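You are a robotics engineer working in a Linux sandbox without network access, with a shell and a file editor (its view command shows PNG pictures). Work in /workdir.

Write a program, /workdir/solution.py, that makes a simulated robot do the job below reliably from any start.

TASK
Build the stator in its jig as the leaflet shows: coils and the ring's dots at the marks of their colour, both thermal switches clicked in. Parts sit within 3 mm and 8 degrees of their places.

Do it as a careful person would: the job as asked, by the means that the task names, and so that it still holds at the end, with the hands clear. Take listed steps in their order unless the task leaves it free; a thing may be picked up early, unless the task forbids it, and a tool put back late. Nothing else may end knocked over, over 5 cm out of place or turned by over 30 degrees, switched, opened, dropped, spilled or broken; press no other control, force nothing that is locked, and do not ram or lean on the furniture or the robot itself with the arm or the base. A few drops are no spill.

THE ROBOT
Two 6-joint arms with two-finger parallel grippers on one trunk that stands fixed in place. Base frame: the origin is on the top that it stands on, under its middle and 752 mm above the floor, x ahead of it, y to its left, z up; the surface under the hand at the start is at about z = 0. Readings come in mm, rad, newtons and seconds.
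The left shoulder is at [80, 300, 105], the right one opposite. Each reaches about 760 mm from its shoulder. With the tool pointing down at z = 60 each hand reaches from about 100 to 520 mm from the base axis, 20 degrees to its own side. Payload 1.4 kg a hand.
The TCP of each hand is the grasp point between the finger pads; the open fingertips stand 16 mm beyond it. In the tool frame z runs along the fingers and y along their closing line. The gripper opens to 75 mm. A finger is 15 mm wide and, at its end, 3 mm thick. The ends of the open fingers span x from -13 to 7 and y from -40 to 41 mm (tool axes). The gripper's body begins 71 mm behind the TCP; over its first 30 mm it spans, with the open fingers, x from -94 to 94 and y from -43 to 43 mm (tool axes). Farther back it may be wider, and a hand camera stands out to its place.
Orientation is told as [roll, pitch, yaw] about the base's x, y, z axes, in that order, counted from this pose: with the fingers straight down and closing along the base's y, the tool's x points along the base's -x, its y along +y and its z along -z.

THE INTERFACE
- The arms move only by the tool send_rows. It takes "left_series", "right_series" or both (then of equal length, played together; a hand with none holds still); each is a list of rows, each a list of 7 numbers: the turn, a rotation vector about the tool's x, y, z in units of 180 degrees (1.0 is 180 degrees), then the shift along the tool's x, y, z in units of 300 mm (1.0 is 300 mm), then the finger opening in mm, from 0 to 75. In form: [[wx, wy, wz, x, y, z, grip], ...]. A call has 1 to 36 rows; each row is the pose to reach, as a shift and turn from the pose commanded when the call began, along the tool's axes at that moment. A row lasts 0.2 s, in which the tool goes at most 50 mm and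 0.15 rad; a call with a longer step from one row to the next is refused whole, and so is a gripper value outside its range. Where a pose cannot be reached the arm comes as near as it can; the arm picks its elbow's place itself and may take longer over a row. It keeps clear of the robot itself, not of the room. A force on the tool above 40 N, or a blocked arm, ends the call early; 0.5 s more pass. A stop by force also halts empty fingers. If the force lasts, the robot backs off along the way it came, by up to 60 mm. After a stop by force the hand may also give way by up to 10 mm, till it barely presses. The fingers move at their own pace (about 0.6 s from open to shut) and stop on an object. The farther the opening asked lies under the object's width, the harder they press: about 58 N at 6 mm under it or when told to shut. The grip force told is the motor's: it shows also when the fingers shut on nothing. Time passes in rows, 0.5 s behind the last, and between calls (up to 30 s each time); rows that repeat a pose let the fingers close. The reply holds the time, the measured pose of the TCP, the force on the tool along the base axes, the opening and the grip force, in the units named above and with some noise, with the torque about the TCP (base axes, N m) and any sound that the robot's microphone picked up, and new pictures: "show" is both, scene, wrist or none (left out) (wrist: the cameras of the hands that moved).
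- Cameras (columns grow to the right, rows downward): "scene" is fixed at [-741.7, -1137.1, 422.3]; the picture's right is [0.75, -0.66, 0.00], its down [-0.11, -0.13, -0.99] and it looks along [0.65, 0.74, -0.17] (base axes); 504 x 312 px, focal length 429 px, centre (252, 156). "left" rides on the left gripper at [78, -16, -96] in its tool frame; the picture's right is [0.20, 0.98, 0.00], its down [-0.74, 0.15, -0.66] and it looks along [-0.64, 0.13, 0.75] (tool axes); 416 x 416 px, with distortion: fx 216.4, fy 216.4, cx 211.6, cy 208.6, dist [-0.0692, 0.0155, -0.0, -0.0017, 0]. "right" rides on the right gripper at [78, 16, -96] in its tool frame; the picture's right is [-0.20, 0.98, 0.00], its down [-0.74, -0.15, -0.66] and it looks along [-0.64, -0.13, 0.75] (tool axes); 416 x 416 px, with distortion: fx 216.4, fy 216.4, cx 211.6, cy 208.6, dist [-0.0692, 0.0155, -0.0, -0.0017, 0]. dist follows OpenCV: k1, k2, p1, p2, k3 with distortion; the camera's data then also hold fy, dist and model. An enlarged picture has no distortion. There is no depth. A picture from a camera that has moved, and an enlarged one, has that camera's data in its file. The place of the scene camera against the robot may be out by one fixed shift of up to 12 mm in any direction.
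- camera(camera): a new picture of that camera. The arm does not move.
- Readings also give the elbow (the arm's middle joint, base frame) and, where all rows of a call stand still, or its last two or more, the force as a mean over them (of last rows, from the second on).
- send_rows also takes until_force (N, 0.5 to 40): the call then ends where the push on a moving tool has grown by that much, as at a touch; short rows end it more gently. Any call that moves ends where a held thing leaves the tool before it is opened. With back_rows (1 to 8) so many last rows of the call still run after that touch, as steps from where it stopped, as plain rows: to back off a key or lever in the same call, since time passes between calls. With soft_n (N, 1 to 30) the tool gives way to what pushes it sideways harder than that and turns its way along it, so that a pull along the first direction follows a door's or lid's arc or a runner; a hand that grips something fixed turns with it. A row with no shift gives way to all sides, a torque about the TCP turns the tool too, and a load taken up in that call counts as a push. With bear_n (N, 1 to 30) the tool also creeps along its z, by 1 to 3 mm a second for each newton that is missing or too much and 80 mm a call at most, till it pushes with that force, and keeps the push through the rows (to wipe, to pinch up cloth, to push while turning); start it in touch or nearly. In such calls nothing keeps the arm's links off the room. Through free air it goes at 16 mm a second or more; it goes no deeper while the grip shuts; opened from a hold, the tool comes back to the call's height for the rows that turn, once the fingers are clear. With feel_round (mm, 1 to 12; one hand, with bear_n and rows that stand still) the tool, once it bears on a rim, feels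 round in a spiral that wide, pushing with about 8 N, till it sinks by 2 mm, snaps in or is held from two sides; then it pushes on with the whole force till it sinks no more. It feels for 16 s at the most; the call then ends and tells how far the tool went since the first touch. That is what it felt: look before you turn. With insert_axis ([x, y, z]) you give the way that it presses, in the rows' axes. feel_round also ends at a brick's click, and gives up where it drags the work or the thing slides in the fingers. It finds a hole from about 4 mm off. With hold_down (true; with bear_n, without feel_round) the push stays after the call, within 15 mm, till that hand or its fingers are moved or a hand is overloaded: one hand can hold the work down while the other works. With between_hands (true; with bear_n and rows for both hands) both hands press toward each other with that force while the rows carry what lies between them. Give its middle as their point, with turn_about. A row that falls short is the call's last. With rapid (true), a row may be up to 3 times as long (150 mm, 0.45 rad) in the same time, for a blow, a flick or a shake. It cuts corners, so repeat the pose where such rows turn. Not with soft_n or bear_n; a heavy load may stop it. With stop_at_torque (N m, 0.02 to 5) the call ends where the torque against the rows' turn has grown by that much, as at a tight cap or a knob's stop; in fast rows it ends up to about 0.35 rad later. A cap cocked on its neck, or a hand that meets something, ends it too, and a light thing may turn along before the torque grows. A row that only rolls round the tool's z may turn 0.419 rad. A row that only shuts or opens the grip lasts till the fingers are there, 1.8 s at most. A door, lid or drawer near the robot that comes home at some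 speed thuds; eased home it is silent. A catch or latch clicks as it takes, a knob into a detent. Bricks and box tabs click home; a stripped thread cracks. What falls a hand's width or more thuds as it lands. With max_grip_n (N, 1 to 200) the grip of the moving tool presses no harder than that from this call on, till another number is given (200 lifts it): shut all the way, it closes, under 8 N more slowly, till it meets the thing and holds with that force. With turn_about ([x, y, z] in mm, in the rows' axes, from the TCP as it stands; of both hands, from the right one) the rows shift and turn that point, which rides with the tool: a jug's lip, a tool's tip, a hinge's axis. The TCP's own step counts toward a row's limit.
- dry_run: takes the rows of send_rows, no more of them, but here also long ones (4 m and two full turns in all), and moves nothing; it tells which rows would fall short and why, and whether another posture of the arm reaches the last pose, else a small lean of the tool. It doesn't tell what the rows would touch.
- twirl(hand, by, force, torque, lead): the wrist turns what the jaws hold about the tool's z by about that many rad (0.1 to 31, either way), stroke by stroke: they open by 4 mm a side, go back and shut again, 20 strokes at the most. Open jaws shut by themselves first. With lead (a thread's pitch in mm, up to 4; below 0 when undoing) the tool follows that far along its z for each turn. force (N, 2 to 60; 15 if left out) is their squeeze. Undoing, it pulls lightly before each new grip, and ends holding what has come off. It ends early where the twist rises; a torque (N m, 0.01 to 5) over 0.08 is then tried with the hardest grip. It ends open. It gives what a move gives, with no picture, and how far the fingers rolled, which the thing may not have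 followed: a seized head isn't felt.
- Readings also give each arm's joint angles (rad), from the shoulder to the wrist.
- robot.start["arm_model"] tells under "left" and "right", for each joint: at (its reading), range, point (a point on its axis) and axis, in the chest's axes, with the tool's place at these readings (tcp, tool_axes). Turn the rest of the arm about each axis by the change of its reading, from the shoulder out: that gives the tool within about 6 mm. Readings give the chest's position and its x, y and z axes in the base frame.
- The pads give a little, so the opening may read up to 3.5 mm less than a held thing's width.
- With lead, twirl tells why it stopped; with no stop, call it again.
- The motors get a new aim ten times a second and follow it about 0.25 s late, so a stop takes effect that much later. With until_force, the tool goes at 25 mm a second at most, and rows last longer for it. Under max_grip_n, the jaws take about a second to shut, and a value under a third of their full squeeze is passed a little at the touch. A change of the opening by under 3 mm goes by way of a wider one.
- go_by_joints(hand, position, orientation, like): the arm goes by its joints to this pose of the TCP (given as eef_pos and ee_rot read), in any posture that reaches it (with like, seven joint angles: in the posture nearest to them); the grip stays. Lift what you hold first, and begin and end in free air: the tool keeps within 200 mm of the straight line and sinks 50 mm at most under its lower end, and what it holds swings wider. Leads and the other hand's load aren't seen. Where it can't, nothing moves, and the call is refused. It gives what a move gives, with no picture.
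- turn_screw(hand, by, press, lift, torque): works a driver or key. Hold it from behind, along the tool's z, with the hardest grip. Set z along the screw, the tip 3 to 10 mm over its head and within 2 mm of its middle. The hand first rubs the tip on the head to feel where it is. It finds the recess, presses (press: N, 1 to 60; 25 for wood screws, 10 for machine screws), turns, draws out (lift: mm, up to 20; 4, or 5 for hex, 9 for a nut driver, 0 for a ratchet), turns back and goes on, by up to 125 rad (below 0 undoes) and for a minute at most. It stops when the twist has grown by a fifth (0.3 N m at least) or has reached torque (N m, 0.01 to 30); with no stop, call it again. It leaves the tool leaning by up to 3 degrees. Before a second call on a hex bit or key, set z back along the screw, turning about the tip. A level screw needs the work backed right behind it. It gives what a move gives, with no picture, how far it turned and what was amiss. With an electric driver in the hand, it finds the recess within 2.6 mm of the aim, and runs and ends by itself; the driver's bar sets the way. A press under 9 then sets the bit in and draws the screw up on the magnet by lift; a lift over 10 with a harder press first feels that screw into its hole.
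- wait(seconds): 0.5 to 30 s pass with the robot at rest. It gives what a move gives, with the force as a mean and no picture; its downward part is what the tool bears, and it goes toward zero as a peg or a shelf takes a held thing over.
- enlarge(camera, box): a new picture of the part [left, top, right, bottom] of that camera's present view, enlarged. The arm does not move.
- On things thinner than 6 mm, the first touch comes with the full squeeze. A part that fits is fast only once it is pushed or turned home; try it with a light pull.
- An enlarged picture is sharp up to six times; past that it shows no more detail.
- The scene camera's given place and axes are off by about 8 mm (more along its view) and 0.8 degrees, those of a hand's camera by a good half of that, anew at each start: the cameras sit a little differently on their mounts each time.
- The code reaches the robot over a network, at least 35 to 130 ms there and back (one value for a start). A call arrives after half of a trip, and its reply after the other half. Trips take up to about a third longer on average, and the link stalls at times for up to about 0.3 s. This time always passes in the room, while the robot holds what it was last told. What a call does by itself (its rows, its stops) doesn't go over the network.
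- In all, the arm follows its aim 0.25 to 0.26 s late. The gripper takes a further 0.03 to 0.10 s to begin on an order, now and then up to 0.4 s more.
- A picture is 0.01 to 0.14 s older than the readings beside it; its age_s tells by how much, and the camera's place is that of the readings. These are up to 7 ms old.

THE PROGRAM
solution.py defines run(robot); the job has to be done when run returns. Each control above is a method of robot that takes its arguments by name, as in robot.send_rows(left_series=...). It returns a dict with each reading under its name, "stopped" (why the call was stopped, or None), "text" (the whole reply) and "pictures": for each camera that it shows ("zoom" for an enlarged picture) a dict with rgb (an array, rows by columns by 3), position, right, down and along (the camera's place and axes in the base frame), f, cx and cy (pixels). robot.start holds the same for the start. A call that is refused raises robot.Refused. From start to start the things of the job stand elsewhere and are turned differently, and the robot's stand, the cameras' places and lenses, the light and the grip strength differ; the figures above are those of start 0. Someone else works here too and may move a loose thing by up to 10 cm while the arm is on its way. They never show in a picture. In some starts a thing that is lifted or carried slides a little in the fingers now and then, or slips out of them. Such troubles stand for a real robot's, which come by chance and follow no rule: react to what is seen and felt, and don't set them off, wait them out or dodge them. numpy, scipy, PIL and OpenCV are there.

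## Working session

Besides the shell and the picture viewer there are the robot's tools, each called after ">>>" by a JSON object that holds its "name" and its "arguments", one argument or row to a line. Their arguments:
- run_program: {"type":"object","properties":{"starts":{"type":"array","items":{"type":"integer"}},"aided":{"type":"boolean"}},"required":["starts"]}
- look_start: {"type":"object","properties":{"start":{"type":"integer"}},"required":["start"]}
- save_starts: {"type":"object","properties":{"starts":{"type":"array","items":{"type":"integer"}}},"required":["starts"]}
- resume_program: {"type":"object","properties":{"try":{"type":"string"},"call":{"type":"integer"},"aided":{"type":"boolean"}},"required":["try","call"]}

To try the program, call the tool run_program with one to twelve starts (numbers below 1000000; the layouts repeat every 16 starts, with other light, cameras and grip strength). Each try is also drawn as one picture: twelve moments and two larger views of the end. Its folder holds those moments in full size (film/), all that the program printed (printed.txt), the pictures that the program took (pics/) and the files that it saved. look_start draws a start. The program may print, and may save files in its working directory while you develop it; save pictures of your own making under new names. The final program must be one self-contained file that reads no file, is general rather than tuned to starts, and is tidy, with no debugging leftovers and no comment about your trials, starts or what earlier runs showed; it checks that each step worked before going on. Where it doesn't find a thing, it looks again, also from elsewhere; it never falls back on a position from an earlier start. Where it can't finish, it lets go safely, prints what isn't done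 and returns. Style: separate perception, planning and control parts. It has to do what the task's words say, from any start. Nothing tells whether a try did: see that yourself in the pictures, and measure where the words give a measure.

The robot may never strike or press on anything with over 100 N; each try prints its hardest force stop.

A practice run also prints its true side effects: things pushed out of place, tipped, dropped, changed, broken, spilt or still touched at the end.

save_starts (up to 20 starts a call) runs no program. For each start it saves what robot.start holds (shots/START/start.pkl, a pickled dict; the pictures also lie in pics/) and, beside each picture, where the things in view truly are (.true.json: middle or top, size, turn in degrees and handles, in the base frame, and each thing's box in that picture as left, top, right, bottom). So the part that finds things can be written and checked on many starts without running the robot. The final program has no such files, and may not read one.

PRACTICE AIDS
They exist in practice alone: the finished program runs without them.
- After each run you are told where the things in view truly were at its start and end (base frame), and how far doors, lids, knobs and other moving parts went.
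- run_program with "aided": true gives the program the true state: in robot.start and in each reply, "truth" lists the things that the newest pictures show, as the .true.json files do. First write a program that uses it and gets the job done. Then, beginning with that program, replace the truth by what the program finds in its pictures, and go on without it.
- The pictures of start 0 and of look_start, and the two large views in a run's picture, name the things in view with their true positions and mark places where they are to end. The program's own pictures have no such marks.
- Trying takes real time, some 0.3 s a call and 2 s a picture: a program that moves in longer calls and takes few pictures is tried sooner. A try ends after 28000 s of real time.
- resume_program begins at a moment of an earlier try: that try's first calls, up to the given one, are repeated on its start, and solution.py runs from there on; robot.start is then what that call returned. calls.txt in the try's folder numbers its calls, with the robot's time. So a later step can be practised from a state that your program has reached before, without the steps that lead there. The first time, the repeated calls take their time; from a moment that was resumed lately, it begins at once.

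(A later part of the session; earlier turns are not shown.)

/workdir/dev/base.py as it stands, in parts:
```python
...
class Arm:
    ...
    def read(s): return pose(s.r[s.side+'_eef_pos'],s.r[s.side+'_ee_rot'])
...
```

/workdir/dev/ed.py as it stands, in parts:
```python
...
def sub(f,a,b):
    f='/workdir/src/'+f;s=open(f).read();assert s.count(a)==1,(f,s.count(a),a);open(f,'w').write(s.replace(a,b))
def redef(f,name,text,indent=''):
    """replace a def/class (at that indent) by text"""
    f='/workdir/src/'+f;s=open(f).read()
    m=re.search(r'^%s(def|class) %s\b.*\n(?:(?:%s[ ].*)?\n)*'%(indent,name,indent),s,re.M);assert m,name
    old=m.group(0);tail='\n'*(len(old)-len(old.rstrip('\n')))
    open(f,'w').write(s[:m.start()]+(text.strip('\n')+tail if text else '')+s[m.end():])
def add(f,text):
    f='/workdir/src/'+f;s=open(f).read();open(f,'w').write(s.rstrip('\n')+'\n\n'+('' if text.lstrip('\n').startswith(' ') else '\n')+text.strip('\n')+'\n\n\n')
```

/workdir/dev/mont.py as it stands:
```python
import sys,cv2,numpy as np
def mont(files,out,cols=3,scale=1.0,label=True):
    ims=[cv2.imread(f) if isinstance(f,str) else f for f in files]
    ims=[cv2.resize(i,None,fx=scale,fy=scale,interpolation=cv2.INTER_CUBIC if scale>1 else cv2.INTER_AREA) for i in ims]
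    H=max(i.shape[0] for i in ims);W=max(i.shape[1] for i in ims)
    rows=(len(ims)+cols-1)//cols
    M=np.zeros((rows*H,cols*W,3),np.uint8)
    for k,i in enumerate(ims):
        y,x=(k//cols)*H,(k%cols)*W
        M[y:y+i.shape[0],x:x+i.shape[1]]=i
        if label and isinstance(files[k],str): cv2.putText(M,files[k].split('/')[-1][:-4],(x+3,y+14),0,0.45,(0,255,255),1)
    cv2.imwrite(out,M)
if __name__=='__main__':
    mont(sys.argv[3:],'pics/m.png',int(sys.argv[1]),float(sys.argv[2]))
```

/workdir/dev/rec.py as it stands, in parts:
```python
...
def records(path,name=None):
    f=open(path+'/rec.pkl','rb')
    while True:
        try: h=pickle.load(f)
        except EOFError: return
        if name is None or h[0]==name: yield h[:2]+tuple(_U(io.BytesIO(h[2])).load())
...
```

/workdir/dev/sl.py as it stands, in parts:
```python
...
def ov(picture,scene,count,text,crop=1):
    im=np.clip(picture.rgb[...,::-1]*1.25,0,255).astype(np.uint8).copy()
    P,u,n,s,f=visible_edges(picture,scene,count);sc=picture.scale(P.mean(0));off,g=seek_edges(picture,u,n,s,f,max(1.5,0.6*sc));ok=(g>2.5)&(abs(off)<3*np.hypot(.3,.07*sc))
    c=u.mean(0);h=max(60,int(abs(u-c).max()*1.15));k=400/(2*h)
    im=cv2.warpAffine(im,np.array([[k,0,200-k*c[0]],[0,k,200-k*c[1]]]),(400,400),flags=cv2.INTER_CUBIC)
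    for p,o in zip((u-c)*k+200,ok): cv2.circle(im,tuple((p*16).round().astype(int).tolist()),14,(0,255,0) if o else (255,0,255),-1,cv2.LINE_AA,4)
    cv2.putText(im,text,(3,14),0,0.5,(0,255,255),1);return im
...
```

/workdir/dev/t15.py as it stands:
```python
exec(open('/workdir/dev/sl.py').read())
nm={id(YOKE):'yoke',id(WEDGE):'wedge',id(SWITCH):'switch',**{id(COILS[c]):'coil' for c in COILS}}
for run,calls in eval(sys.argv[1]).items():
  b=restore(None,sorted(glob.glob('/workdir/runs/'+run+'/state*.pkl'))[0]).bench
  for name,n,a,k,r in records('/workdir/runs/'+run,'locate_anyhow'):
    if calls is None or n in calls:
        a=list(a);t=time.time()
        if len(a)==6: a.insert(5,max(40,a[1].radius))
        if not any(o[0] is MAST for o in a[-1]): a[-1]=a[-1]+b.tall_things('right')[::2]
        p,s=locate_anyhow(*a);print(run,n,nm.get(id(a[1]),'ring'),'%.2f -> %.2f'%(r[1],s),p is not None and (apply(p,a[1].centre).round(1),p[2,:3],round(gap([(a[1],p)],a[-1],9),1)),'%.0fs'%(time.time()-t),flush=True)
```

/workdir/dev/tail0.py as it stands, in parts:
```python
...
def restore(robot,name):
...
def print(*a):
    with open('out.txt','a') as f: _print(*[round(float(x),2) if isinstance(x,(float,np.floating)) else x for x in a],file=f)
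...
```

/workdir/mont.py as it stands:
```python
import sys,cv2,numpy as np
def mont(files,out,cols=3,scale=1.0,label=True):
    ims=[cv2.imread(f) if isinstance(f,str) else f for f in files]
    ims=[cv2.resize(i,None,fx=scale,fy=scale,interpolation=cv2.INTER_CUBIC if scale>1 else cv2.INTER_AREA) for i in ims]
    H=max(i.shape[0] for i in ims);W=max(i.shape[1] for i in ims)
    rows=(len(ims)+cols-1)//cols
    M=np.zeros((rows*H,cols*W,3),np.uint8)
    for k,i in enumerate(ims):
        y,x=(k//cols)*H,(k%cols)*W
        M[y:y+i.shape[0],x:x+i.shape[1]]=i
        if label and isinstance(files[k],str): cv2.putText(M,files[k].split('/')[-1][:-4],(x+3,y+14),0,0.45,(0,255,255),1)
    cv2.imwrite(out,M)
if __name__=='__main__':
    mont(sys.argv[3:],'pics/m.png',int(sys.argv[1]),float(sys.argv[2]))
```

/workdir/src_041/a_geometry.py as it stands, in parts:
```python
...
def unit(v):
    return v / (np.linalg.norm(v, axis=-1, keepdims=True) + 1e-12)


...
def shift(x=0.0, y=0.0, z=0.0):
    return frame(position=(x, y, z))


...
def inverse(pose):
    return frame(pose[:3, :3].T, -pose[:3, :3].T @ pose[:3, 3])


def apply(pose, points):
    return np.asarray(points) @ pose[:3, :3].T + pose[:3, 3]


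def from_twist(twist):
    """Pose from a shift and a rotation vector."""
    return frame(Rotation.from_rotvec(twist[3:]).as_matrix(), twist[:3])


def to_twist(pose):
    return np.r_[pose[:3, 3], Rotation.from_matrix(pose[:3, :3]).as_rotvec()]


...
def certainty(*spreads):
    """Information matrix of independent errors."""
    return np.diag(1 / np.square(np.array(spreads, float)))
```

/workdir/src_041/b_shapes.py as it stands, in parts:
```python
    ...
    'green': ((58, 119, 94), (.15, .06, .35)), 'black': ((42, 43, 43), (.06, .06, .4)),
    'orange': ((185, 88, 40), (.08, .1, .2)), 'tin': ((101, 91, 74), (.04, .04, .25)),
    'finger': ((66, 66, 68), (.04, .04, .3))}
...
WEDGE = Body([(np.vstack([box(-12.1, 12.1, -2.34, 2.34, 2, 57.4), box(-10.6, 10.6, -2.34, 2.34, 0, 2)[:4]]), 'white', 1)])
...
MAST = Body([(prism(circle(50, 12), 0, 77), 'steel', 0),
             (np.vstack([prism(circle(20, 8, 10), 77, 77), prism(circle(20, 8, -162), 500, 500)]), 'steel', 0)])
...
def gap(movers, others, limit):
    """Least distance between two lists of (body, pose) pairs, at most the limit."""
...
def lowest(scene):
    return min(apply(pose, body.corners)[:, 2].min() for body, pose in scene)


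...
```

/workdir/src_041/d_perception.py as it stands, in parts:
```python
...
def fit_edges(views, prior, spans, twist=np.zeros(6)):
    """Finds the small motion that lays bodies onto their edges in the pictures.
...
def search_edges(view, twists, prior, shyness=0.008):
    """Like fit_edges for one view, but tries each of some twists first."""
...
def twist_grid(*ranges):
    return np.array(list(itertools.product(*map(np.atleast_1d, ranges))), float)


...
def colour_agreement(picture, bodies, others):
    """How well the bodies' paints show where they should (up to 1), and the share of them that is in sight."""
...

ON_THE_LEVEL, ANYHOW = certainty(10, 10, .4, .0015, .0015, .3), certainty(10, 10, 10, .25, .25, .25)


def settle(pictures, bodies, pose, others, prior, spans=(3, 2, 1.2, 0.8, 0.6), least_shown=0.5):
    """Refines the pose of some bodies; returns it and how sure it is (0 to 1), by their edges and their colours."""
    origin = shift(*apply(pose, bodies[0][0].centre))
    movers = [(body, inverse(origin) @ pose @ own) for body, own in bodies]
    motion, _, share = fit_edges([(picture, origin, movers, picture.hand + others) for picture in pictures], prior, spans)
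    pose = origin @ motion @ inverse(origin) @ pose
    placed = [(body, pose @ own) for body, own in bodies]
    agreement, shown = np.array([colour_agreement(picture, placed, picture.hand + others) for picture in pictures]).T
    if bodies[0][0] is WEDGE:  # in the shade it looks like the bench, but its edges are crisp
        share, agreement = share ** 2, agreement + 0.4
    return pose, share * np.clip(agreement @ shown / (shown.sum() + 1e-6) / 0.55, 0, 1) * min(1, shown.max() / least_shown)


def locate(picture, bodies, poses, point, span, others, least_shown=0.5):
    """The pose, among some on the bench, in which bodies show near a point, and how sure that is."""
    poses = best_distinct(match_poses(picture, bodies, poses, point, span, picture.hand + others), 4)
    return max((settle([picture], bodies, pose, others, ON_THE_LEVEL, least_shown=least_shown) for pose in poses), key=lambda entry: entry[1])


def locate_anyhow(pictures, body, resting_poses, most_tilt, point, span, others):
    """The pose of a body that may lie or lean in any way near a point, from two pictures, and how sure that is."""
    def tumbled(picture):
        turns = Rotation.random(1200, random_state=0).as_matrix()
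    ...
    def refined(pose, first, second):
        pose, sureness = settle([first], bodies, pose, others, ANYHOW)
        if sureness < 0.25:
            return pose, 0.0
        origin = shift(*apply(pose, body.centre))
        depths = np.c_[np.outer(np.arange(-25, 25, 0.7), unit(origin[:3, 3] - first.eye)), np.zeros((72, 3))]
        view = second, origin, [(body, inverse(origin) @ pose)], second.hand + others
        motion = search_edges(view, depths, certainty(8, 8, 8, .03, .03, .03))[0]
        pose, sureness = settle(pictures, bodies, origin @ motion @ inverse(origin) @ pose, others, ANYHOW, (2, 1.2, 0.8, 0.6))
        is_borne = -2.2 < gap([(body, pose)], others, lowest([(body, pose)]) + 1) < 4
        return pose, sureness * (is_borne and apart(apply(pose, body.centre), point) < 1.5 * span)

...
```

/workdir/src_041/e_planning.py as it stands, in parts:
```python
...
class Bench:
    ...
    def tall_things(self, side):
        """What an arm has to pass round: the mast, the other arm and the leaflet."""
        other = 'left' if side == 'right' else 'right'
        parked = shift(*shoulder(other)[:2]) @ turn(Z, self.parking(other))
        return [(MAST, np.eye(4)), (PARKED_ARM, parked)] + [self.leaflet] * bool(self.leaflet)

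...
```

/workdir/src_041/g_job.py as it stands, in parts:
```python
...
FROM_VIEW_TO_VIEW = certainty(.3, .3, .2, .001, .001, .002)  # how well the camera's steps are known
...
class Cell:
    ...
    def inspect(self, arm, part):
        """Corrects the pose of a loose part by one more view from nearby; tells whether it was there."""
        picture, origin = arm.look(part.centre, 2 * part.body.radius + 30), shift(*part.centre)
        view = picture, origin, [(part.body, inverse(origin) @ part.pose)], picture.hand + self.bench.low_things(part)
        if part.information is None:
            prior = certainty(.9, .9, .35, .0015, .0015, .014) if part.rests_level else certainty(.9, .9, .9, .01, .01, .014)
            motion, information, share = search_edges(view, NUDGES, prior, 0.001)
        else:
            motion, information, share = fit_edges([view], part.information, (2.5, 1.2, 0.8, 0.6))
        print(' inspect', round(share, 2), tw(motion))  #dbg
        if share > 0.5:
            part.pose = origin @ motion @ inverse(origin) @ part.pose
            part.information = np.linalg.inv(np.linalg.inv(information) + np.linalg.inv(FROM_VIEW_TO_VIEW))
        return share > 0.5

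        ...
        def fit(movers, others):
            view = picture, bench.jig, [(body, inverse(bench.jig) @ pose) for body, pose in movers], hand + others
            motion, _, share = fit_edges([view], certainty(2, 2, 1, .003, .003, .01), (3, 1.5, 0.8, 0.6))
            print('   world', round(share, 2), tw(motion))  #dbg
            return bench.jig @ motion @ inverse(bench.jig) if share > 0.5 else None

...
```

View /workdir/pics/m.png

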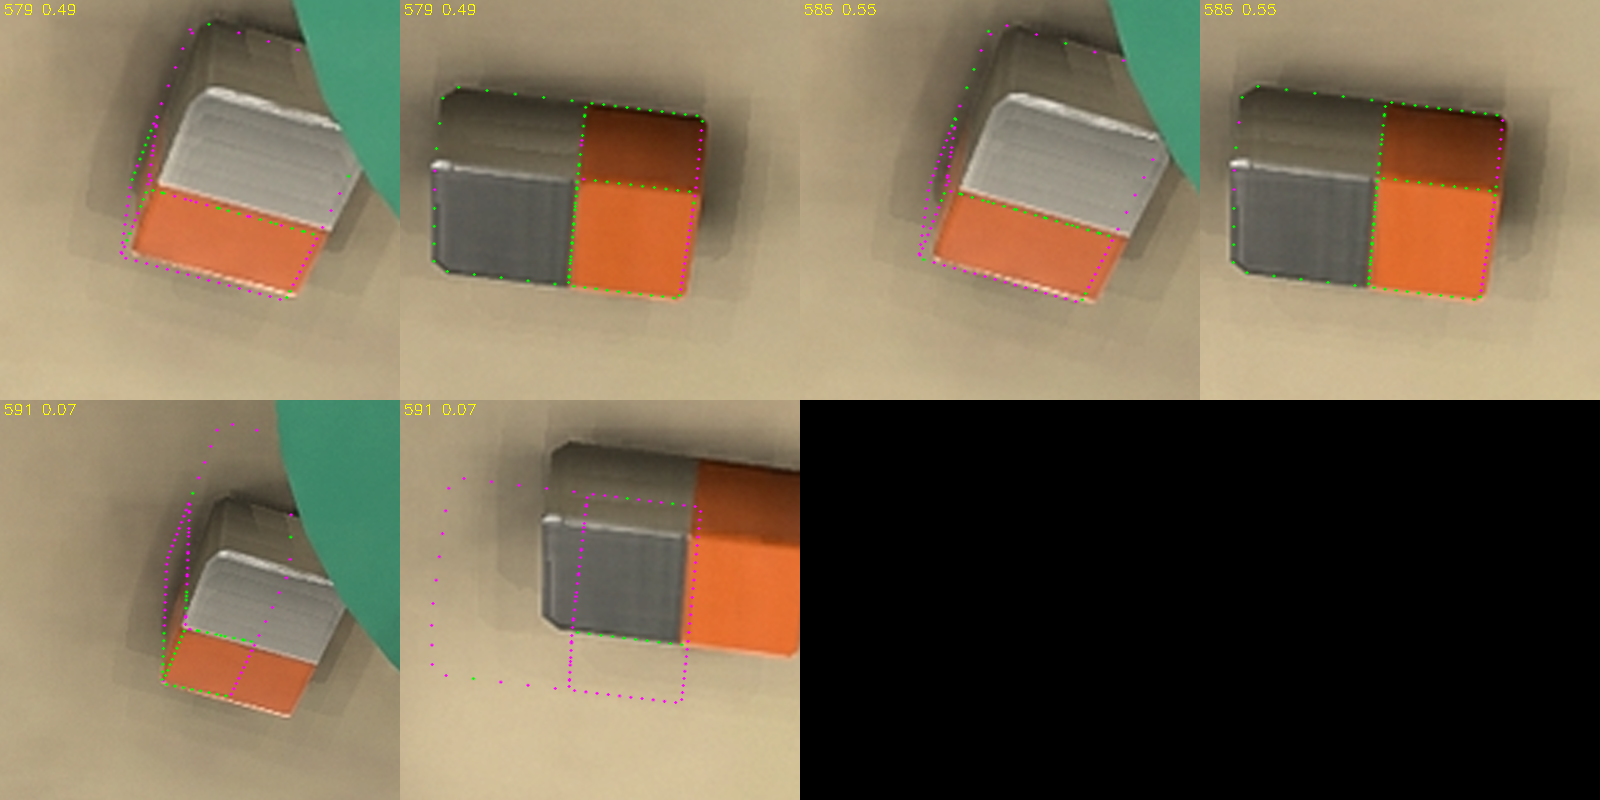

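```bash
cd /workdir && cat > dev/do.py <<'E'
exec(open('/workdir/dev/ed.py').read())
sub('d_perception.py','''ON_THE_LEVEL, ANYHOW = certainty(10, 10, .4, .0015, .0015, .3), certainty(10, 10, 10, .25, .25, .25)
''','''ON_THE_LEVEL, ANYHOW = certainty(10, 10, .4, .0015, .0015, .3), certainty(10, 10, 10, .25, .25, .25)
ACROSS_VIEWS = certainty(.8, .8, .8, .004, .004, .004)  # how well views from different sides agree
''')
redef('d_perception.py','settle','''
def settle(pictures, bodies, pose, others, prior, spans=(3, 2, 1.2, 0.8, 0.6), least_shown=0.5):
    """Refines the pose of some bodies; returns it and how sure it is (0 to 1), by their edges and their colours."""
    def fits_from(origin, prior, spans):
        return [fit_edges([(picture, origin, movers, picture.hand + others)], prior, spans) for picture in pictures]

    origin = shift(*apply(pose, bodies[0][0].centre))
    local = inverse(origin) @ pose
    movers = [(body, local @ own) for body, own in bodies]
    fits = fits_from(origin, prior, spans)
    if len(pictures) > 1:
        weights = [loosened(information, ACROSS_VIEWS) for _, information, _ in fits]
        origin = origin @ from_twist(np.linalg.solve(sum(weights), sum(weight @ to_twist(fit[0]) for weight, fit in zip(weights, fits))))
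        fits = fits_from(origin, ACROSS_VIEWS, (2, 1.2, 0.6))
    agreement, shown = np.array([colour_agreement(picture, [(body, origin @ motion @ own) for body, own in movers], picture.hand + others)
                                 for picture, (motion, _, _) in zip(pictures, fits)]).T
    share, agreement = np.array([[fit[2] for fit in fits], agreement]) @ shown / (shown.sum() + 1e-6)
    if bodies[0][0] is WEDGE:  # in the shade it looks like the bench, but its edges are crisp
        share, agreement = share ** 2, agreement + 0.4
    pose = origin @ (fits[0][0] if len(pictures) == 1 else np.eye(4)) @ local
    return pose, share * np.clip(agreement / 0.55, 0, 1) * min(1, shown.max() / least_shown)
''')
add('a_geometry.py','''
def loosened(information, other):
    """The information that is left when the errors of another are added."""
    return np.linalg.inv(np.linalg.inv(information) + np.linalg.inv(other))
''')
sub('g_job.py','np.linalg.inv(np.linalg.inv(information) + np.linalg.inv(FROM_VIEW_TO_VIEW))','loosened(information, FROM_VIEW_TO_VIEW)')
sub('d_perception.py','''        depths = np.c_[np.outer(np.arange(-25, 25, 0.7), unit(origin[:3, 3] - first.eye)), np.zeros((72, 3))]
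        view = second, origin, [(body, inverse(origin) @ pose)], second.hand + others
        motion = search_edges(view, depths, certainty(8, 8, 8, .03, .03, .03))[0]
''','''        sight, other_sight = unit(origin[:3, 3] - [first.eye, second.eye])
        depths = twist_grid(np.arange(-25, 25, 0.7), np.arange(-2, 2.1), 0, 0, 0, 0)
        depths[:, :3] = depths[:, :2] @ [sight, unit(np.cross(sight, other_sight))]
        view = second, origin, [(body, inverse(origin) @ pose)], second.hand + others
        motion = search_edges(view, depths, certainty(8, 8, 8, .03, .03, .03))[0]
''')
sub('b_shapes.py',"'tin': ((101, 91, 74), (.04, .04, .25))","'tin': ((100, 96, 86), (.05, .08, .5))")
E
python3 dev/do.py; (python3 dev/t15.py "{'042_start8':None,'042_start7':None,'041_start6':None,'041_start9':None}" > /tmp/a.txt &  python3 dev/t15.py "{'041_start11':None,'041_start12':None}" > /tmp/b.txt; wait); cat /tmp/a.txt /tmp/b.txt | cut -c1-200
```

```text
042_start8 579 switch 0.49 -> 0.79 (array([440.3, -73.2,   5.9]), array([-0., -1., -0.]), 9) 3s
042_start8 585 switch 0.55 -> 0.70 (array([440.3, -73.3,   5.5]), array([-0., -1., -0.]), 9) 2s
042_start8 591 switch 0.07 -> 0.72 (array([440.8, -73.1,   5.4]), array([-0., -1., -0.]), 9) 12s
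042_start7 253 coil 0.85 -> 0.85 (array([231.4, 350.3,  31.4]), array([-0.,  0.,  1.]), 9) 3s
041_start6 512 switch 0.82 -> 0.00 False 6s
041_start6 518 switch 0.81 -> 0.00 False 7s
041_start11 117 yoke 0.69 -> 0.71 (array([381.7, 192.2,  13.9]), array([-0., -0.,  1.]), 9) 3s
041_start11 159 coil 0.73 -> 0.83 (array([278.8,  97. ,  38.4]), array([0., 0., 1.]), np.float64(-1.1)) 4s
041_start11 242 coil 0.58 -> 0.71 (array([374.9, 249.1,  13.9]), array([0.48, 0.88, 0.  ]), 9) 3s
041_start11 272 coil 0.64 -> 0.67 (array([375.1, 249.1,  13.5]), array([0.48, 0.88, 0.  ]), 9) 3s
041_start11 421 wedge 0.17 -> 0.86 (array([ 458.1, -287.7,   15.5]), array([-1.  , -0.  , -0.07]), np.float64(0.1)) 1s
041_start11 432 wedge 0.00 -> 0.00 False 4s
041_start11 439 wedge 0.00 -> 0.71 (array([520.3, -62.2,  28.9]), array([ 0.46,  0.66, -0.6 ]), np.float64(1.5)) 6s
041_start11 444 wedge 0.00 -> 0.00 False 4s
041_start11 463 wedge 0.00 -> 0.00 False 3s
041_start11 468 wedge 0.00 -> 0.00 False 3s
041_start11 483 wedge 0.14 -> 0.82 (array([ 458. , -287.7,   15.5]), array([-1.  , -0.  , -0.07]), np.float64(-0.1)) 1s
041_start11 489 wedge 0.00 -> 0.00 False 3s
041_start11 495 wedge 0.00 -> 0.00 False 3s
041_start11 500 wedge 0.00 -> 0.00 False 3s
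041_start11 504 wedge 0.00 -> 0.00 False 3s
041_start11 511 wedge 0.26 -> 0.00 False 3s
041_start11 519 wedge 0.01 -> 0.00 False 4s
041_start11 525 wedge 0.30 -> 0.00 False 4s
041_start11 536 wedge 0.00 -> 0.00 False 4s
041_start11 542 wedge 0.00 -> 0.00 False 3s
041_start11 559 wedge 0.00 -> 0.00 False 3s
041_start11 563 wedge 0.16 -> 0.85 (array([ 458.1, -287.5,   15.3]), array([-1.  , -0.  , -0.07]), np.float64(0.1)) 1s
041_start11 574 wedge 0.68 -> 0.07 (array([ 376.8, -207.7,   17.6]), array([ 0.37,  0.92, -0.08]), np.float64(-1.0)) 5s
041_start12 261 coil 0.76 -> 0.80 (array([321.9, 230.7,  13.5]), array([-0.91, -0.41,  0.  ]), 9) 2s
041_start12 355 wedge 0.47 -> 0.35 (array([346.3, -46.5,  57.7]), array([ 0.94, -0.02,  0.35]), np.float64(-1.6)) 5s
041_start12 375 wedge 0.00 -> 0.00 False 6s
041_start12 379 wedge 0.06 -> 0.10 (array([ 408.6, -218. ,   26.4]), array([-0.3 ,  0.5 , -0.81]), np.float64(-2.0)) 6s
041_start12 383 wedge 0.52 -> 0.00 False 6s
041_start12 387 wedge 0.00 -> 0.75 (array([343.2, -46.9,  58. ]), array([ 0.9 , -0.02, -0.43]), np.float64(0.0)) 5s
041_start12 395 wedge 0.24 -> 0.00 False 5s
041_start12 399 wedge 0.22 -> 0.04 (array([ 411.7, -331.9,   41.2]), array([-0.85, -0.08, -0.51]), np.float64(0.2)) 5s
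041_start12 407 wedge 0.42 -> 0.00 False 6s
041_start12 416 wedge 0.29 -> 0.00 False 6s
041_start12 421 wedge 0.12 -> 0.09 (array([ 418.4, -330.6,   34.4]), array([-0.78, -0.46,  0.42]), np.float64(-1.1)) 6s
041_start12 426 wedge 0.00 -> 0.00 False 4s
041_start12 438 wedge 0.00 -> 0.00 False 5s
041_start12 446 wedge 0.36 -> 0.13 (array([-67.9,  95.9,  10.4]), array([ 0.34,  0.92, -0.19]), 9) 5s
041_start12 451 wedge 0.00 -> 0.00 False 5s
041_start12 456 wedge 0.00 -> 0.00 False 4s
041_start12 466 wedge 0.00 -> 0.16 (array([ 411.7, -334.7,   42.3]), array([ 0.8 , -0.25,  0.55]), np.float64(-0.4)) 7s
041_start12 470 wedge 0.00 -> 0.01 (array([ 405.4, -429. ,   30.8]), array([ 0.39, -0.45, -0.81]), np.float64(-1.5)) 7s
041_start12 476 wedge 0.22 -> 0.04 (array([ 412.3, -330.8,   45. ]), array([ 0.77, -0.23,  0.6 ]), np.float64(0.9)) 5s
041_start12 486 wedge 0.00 -> 0.00 False 4s
041_start12 491 wedge 0.00 -> 0.00 False 3s
041_start12 495 wedge 0.00 -> 0.00 False 4s
041_start12 501 wedge 0.00 -> 0.00 False 3s
041_start12 507 wedge 0.00 -> 0.00 False 4s
041_start12 520 wedge 0.00 -> 0.00 False 4s
041_start12 528 wedge 0.00 -> 0.00 False 4s
041_start12 533 wedge 0.00 -> 0.00 False 3s
041_start12 540 wedge 0.35 -> 0.00 False 4s
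041_start12 544 wedge 0.00 -> 0.00 False 4s
041_start12 552 wedge 0.46 -> 0.79 (array([345.1, -43.8,  55.4]), array([0.93, 0.03, 0.36]), np.float64(-0.3)) 7s
041_start12 556 wedge 0.00 -> 0.00 False 6s
041_start12 560 wedge 0.56 -> 0.00 False 6s
041_start12 564 wedge 0.00 -> 0.00 False 4s
041_start12 572 wedge 0.15 -> 0.00 False 6s
041_start12 576 wedge 0.28 -> 0.00 False 7s
041_start12 580 wedge 0.23 -> 0.02 (array([ 403.4, -341.4,   45.9]), array([-0.78, -0.02, -0.63]), np.float64(0.1)) 7s
041_start12 584 wedge 0.05 -> 0.04 (array([ 412.6, -371.9,   43.8]), array([0.7 , 0.54, 0.48]), np.float64(2.9)) 6s
041_start12 596 wedge 0.34 -> 0.00 False 6s
041_start12 601 wedge 0.00 -> 0.00 False 4s
041_start12 617 wedge 0.27 -> 0.09 (array([-67.7,  54.9,  14.9]), array([ 0.7 , -0.71,  0.11]), 9) 4s
041_start12 622 wedge 0.20 -> 0.00 False 3s
041_start12 627 wedge 0.00 -> 0.00 False 4s
041_start12 637 wedge 0.07 -> 0.13 (array([ 413.6, -406.8,   40.9]), array([ 0.8 ,  0.12, -0.59]), np.float64(-1.3)) 8s
041_start12 643 wedge 0.14 -> 0.03 (array([ 411.6, -329.8,   47.7]), array([-0.75, -0.26, -0.61]), np.float64(2.2)) 7s
041_start12 653 wedge 0.00 -> 0.00 False 4s
041_start12 658 wedge 0.00 -> 0.00 False 3s
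041_start12 662 wedge 0.00 -> 0.00 False 4s
041_start12 668 wedge 0.37 -> 0.00 False 3s
041_start12 673 wedge 0.00 -> 0.00 False 3s
041_start12 680 wedge 0.00 -> 0.00 False 4s
041_start12 684 wedge 0.00 -> 0.00 False 3s
041_start12 697 wedge 0.25 -> 0.00 False 4s
041_start12 703 wedge 0.00 -> 0.00 False 4s
041_start12 710 wedge 0.00 -> 0.00 False 4s
041_start12 715 wedge 0.00 -> 0.00 False 4s
041_start12 722 wedge 0.36 -> 0.00 False 4s
```

```bash
cd /workdir && cat > dev/t16.py <<'E'
exec(open('/workdir/dev/sl.py').read())
ims=[]
for run,calls in eval(sys.argv[1]).items():
  b=restore(None,sorted(glob.glob('/workdir/runs/'+run+'/state*.pkl'))[0]).bench
  for name,n,a,k,r in records('/workdir/runs/'+run,'locate_anyhow'):
    if n in calls:
        a=list(a)
        if len(a)==6: a.insert(5,max(40,a[1].radius))
        if not any(o[0] is MAST for o in a[-1]): a[-1]=a[-1]+b.tall_things('right')[::2]
        p,s=locate_anyhow(*a);ps,body,others=a[0],a[1],a[-1]
        if p is None: p=r[0]
        for q in ps:
            try: ims.append(ov(q,[(body,p)]+others+q.hand,1,'%d %.2f'%(n,s)))
            except Exception as e: ims.append(cv2.resize(np.clip(q.rgb[...,::-1]*1.2,0,255).astype(np.uint8),(400,400)))
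            if p is not None: print(n,np.array(colour_agreement(q,[(body,p)],others+q.hand)),fit_edges([(q,p,[(body,np.eye(4))],others+q.hand)],ANYHOW,(0.6,))[2],apply(p,body.centre))
mont(ims,'/workdir/pics/m.png',4,0.85)
E
python3 dev/t16.py "{'041_start6':[512],'041_start11':[439,574],'041_start12':[355,387,552]}"
```

```text
512 [0.75 1.  ] 0.872037914691943 [ 128.95 -234.89   11.67]
512 [0.72 1.  ] 0.8489847715736039 [ 128.95 -234.89   11.67]
439 [0.46 1.  ] 0.9628865979381442 [520.34 -62.16  28.86]
439 [0. 1.] 0.29133858267716556 [520.34 -62.16  28.86]
574 [0.04 1.  ] 0.36219879518072284 [ 376.78 -207.7    17.56]
574 [-0.59  0.32] 0.057870370370370364 [ 376.78 -207.7    17.56]
355 [-0.12  0.88] 0.2552248258391387 [346.31 -46.46  57.7 ]
355 [0.27 0.89] 0.2126265634306134 [346.31 -46.46  57.7 ]
387 [0.19 1.  ] 0.7762067284251584 [343.2  -46.88  58.04]
387 [0.29 0.87] 0.2738537794299876 [343.2  -46.88  58.04]
552 [0.17 0.93] 0.8532443905397209 [345.06 -43.78  55.39]
552 [0.41 0.81] 0.9383770591824282 [345.06 -43.78  55.39]
```

View /workdir/pics/m.png

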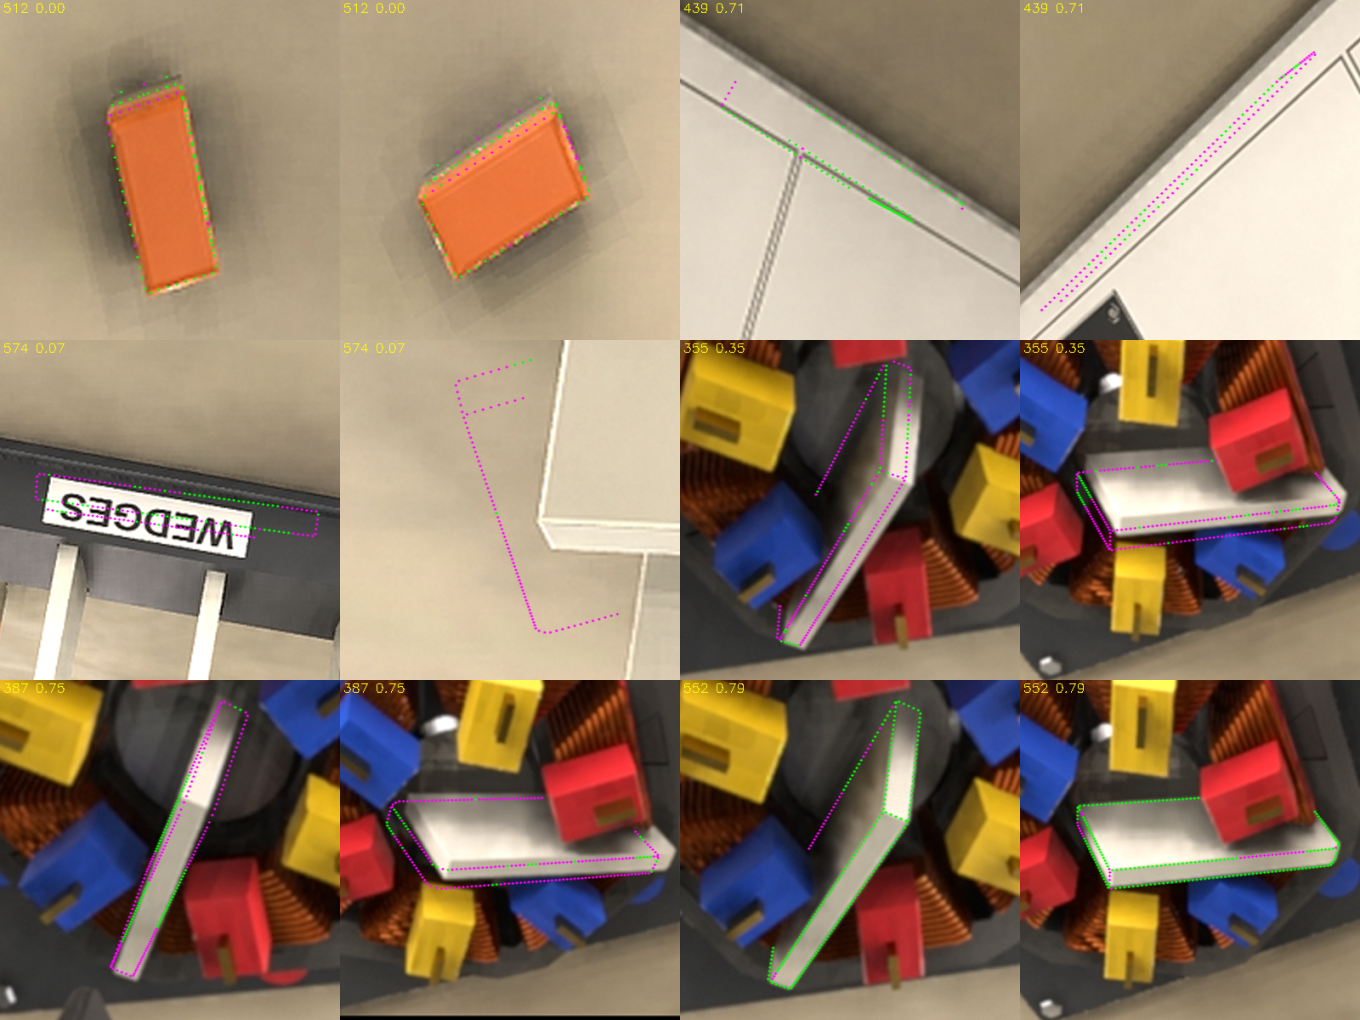

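```bash
cd /workdir && cat > /tmp/t.py <<'E'
exec(open('/workdir/dev/sl.py').read())
_s=settle
def settle(pictures,bodies,pose,others,prior,*a,**k):
    r=_s(pictures,bodies,pose,others,prior,*a,**k);c=bodies[0][0].centre
    print(len(pictures),apply(pose,c),pose[2,:3],'->',apply(r[0],c),r[0][2,:3],round(r[1],2),round(gap([(bodies[0][0],r[0])],others,lowest([(bodies[0][0],r[0])])+1),1));return r
run=sys.argv[1]
b=restore(None,sorted(glob.glob('/workdir/runs/'+run+'/state*.pkl'))[0]).bench
for name,n,a,k,r in records('/workdir/runs/'+run,'locate_anyhow'):
    if n==int(sys.argv[2]):
        a=list(a)
        if len(a)==6: a.insert(5,max(40,a[1].radius))
        if not any(o[0] is MAST for o in a[-1]): a[-1]=a[-1]+b.tall_things('right')[::2]
        locate_anyhow(*a)
E
cp /tmp/t.py dev/t17.py; python3 dev/t17.py 041_start6 512
```

```text
1 [  88.81 -227.55    3.95] [ 0. -1.  0.] -> [  92.8  -229.62   14.25] [-0.12 -0.99  0.01] 0.11 10.2
1 [  89.59 -266.92    3.95] [ 0. -1.  0.] -> [  87.58 -264.98   -8.36] [-0.65 -0.74 -0.16] 0.04 -17.3
1 [  88.46 -230.58    3.95] [ 0. -1.  0.] -> [  88.7  -231.85    8.76] [-0.26 -0.96 -0.02] 0.0 3.6
1 [  88.12 -233.6     3.95] [ 0. -1.  0.] -> [  88.31 -232.11    6.09] [ 0.08 -0.86  0.5 ] 0.03 -2.7
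1 [  90.5  -265.56    3.95] [ 0. -1.  0.] -> [  93.11 -264.77   10.85] [-0.   -0.99  0.11] 0.16 6.7
1 [  83.3  -260.16    3.95] [ 0. -1.  0.] -> [  84.98 -259.21   21.72] [ 0.06 -0.97  0.24] 0.07 15.7
1 [  81.26 -259.35    3.95] [ 0. -1.  0.] -> [  80.84 -259.71    8.29] [-0.01 -1.   -0.03] 0.2 4.9
1 [  85.1  -261.67    3.95] [ 0. -1.  0.] -> [  87.56 -259.72   20.19] [-0.02 -0.99  0.12] 0.11 15.6
1 [  90.59 -263.83    3.95] [ 0. -1.  0.] -> [  91.81 -263.15   12.18] [ 0.04 -0.99  0.12] 0.12 7.6
1 [  88.74 -239.18    3.95] [ 0. -1.  0.] -> [  88.91 -238.68    6.16] [ 0.04 -0.99 -0.13] 0.31 1.4
2 [  87.23 -240.82   -8.5 ] [ 0.03 -0.99 -0.13] -> [  86.53 -239.67  -14.38] [ 0.   -0.99 -0.12] 0.11 -18.7
1 [  91.23 -264.48   12.  ] [-0.33 -0.69 -0.64] -> [  94.33 -264.35   25.25] [ 0.13 -0.73 -0.67] 0.45 14.6
2 [  92.03 -266.04   20.34] [ 0.06 -0.75 -0.66] -> [  93.52 -266.47   27.53] [ 0.04 -0.76 -0.65] 0.25 17.7
1 [  91.23 -264.48   12.  ] [ 0.37  0.7  -0.61] -> [  93.47 -266.54   26.06] [ 0.26  0.86 -0.45] 0.4 16.4
2 [  91.47 -267.9    25.93] [ 0.28  0.85 -0.45] -> [  93.49 -269.42   27.54] [ 0.35  0.81 -0.46] 0.14 17.2
1 [  89.65 -233.77   12.  ] [ 0.3  -0.64 -0.71] -> [  88.42 -232.29    5.68] [ 0.39 -0.61 -0.69] 0.0 -6.8
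1 [  89.82 -232.32   12.  ] [-0.36  0.64 -0.68] -> [  94.62 -233.3    30.19] [-0.46  0.27 -0.85] 0.05 16.7
1 [  90.15 -229.4    12.  ] [-0.28  0.82 -0.5 ] -> [  92.14 -231.18   15.46] [-0.39  0.76 -0.52] 0.05 4.3
1 [  83.98 -259.65   12.  ] [ 0.42  0.63 -0.66] -> [  83.21 -260.06   14.87] [ 0.49  0.57 -0.66] 0.24 2.1
1 [  84.89 -259.24   12.  ] [-0.4  -0.54 -0.74] -> [  83.13 -260.04   14.4 ] [-0.5  -0.58 -0.64] 0.21 1.7
1 [  83.98 -259.65   12.  ] [-0.4  -0.73 -0.56] -> [  86.02 -260.56   13.35] [-0.61 -0.58 -0.54] 0.09 1.0
1 [  85.3  -260.17   12.  ] [-0.36 -0.72 -0.6 ] -> [  88.2  -258.69   25.14] [-0.61 -0.6  -0.52] 0.1 12.9
1 [  86.2  -259.76   12.  ] [ 0.43  0.63 -0.65] -> [  88.22 -258.74   25.43] [ 0.59  0.72 -0.37] 0.17 14.7
```

```bash
cd /workdir && cat > dev/do.py <<'E'
exec(open('/workdir/dev/ed.py').read())
sub('b_shapes.py',"'tin': ((100, 96, 86), (.05, .08, .5))","'tin': ((101, 91, 74), (.04, .04, .25))")
redef('d_perception.py','settle','''
def settle(pictures, bodies, pose, others, prior, spans=(3, 2, 1.2, 0.8, 0.6), least_shown=0.5):
    """Refines the pose of some bodies; returns it and how sure it is (0 to 1), by their edges and their colours."""
    origin = shift(*apply(pose, bodies[0][0].centre))
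    local = inverse(origin) @ pose
    movers = [(body, local @ own) for body, own in bodies]
    for prior, spans in [(prior, spans), (ACROSS_VIEWS, (2, 1.2, 0.6))][:len(pictures)]:
        motions, informations, shares = zip(*(fit_edges([(picture, origin, movers, picture.hand + others)], prior, spans) for picture in pictures))
        weights, twists = [loosened(information, ACROSS_VIEWS) for information in informations], [to_twist(motion) for motion in motions]
        mean = np.linalg.solve(sum(weights), sum(map(np.matmul, weights, twists)))
        scenes, origin = [[(body, origin @ motion @ own) for body, own in movers] for motion in motions], origin @ from_twist(mean)
    discord = sum((twist - mean) @ weight @ (twist - mean) for weight, twist in zip(weights, twists))
    agreement, shown = np.array([colour_agreement(picture, scene, picture.hand + others) for picture, scene in zip(pictures, scenes)]).T
    share, agreement = np.array([shares, agreement]) @ shown / (shown.sum() + 1e-6)
    if bodies[0][0] is WEDGE:  # in the shade it looks like the bench, but its edges are crisp
        share, agreement = share ** 2, agreement + 0.4
    return origin @ local, share * np.clip(agreement / 0.55, 0, 1) * min(1, shown.max() / least_shown) * np.exp(-discord / 50)
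''')
E
python3 dev/do.py; (python3 dev/t15.py "{'042_start8':None,'042_start7':None,'041_start6':None,'041_start11':[117,159,242,272,421,439,483,563,574,511,525]}" > /tmp/a.txt &  python3 dev/t15.py "{'041_start12':[261,355,383,387,407,446,552,560,617]}" > /tmp/b.txt; wait); cat /tmp/a.txt /tmp/b.txt | cut -c1-200
```

```text
042_start8 579 switch 0.49 -> 0.65 (array([440.9, -73.5,   5. ]), array([-0., -1.,  0.]), 9) 12s
042_start8 585 switch 0.55 -> 0.45 (array([437.8, -74. ,   5.1]), array([ 0., -1., -0.]), 9) 11s
042_start8 591 switch 0.07 -> 0.47 (array([438.5, -74. ,   4.7]), array([ 0., -1.,  0.]), 9) 11s
042_start7 253 coil 0.85 -> 0.83 (array([231.4, 350.4,  31.3]), array([-0.,  0.,  1.]), 9) 3s
041_start6 512 switch 0.82 -> 0.68 (array([ 129.5, -235.2,    9.8]), array([-0.06, -0.07,  1.  ]), 9) 9s
041_start6 518 switch 0.81 -> 0.78 (array([ 129. , -235.7,   12.4]), array([-0.09,  0.  ,  1.  ]), 9) 8s
041_start11 117 yoke 0.69 -> 0.71 (array([381.7, 192.2,  13.9]), array([-0., -0.,  1.]), 9) 3s
041_start11 159 coil 0.73 -> 0.78 (array([278.7,  97. ,  38.7]), array([ 0., -0.,  1.]), np.float64(-0.9)) 4s
041_start11 242 coil 0.58 -> 0.68 (array([374.9, 249.1,  13.9]), array([0.49, 0.87, 0.  ]), 9) 2s
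041_start11 272 coil 0.64 -> 0.65 (array([375.1, 249. ,  13.6]), array([0.49, 0.87, 0.  ]), 9) 13s
041_start11 421 wedge 0.17 -> 0.88 (array([ 458.1, -287.7,   15.5]), array([-1.  , -0.  , -0.07]), np.float64(0.1)) 1s
041_start11 439 wedge 0.00 -> 0.59 (array([521.5, -62.4,  29.5]), array([ 0.46,  0.66, -0.59]), np.float64(0.7)) 7s
041_start11 483 wedge 0.14 -> 0.85 (array([ 458. , -287.7,   15.5]), array([-1.  , -0.  , -0.07]), np.float64(-0.1)) 2s
041_start11 511 wedge 0.26 -> 0.00 False 4s
041_start11 525 wedge 0.30 -> 0.00 False 4s
041_start11 563 wedge 0.16 -> 0.86 (array([ 458.1, -287.5,   15.3]), array([-1.  , -0.  , -0.07]), np.float64(0.1)) 2s
041_start11 574 wedge 0.68 -> 0.06 (array([ 377.2, -206.3,   17.9]), array([ 0.37,  0.93, -0.08]), np.float64(-1.4)) 5s
041_start12 261 coil 0.76 -> 0.79 (array([321.9, 230.7,  13.6]), array([-0.91, -0.41,  0.  ]), 9) 3s
041_start12 355 wedge 0.47 -> 0.31 (array([344.7, -45.9,  57. ]), array([ 0.94, -0.02,  0.35]), np.float64(0.0)) 7s
041_start12 383 wedge 0.52 -> 0.00 False 7s
041_start12 387 wedge 0.00 -> 0.20 (array([342.7, -46.9,  58.3]), array([ 0.91, -0.02, -0.42]), np.float64(-0.5)) 5s
041_start12 407 wedge 0.42 -> 0.00 False 6s
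041_start12 446 wedge 0.36 -> 0.09 (array([-68.8,  96.5,  10.7]), array([ 0.34,  0.92, -0.18]), 9) 4s
041_start12 552 wedge 0.46 -> 0.77 (array([345. , -43.7,  55.3]), array([0.93, 0.03, 0.36]), np.float64(-0.3)) 7s
041_start12 560 wedge 0.56 -> 0.00 False 6s
041_start12 617 wedge 0.27 -> 0.08 (array([-67. ,  55.3,  13.8]), array([ 0.7 , -0.71,  0.1 ]), 9) 4s
```

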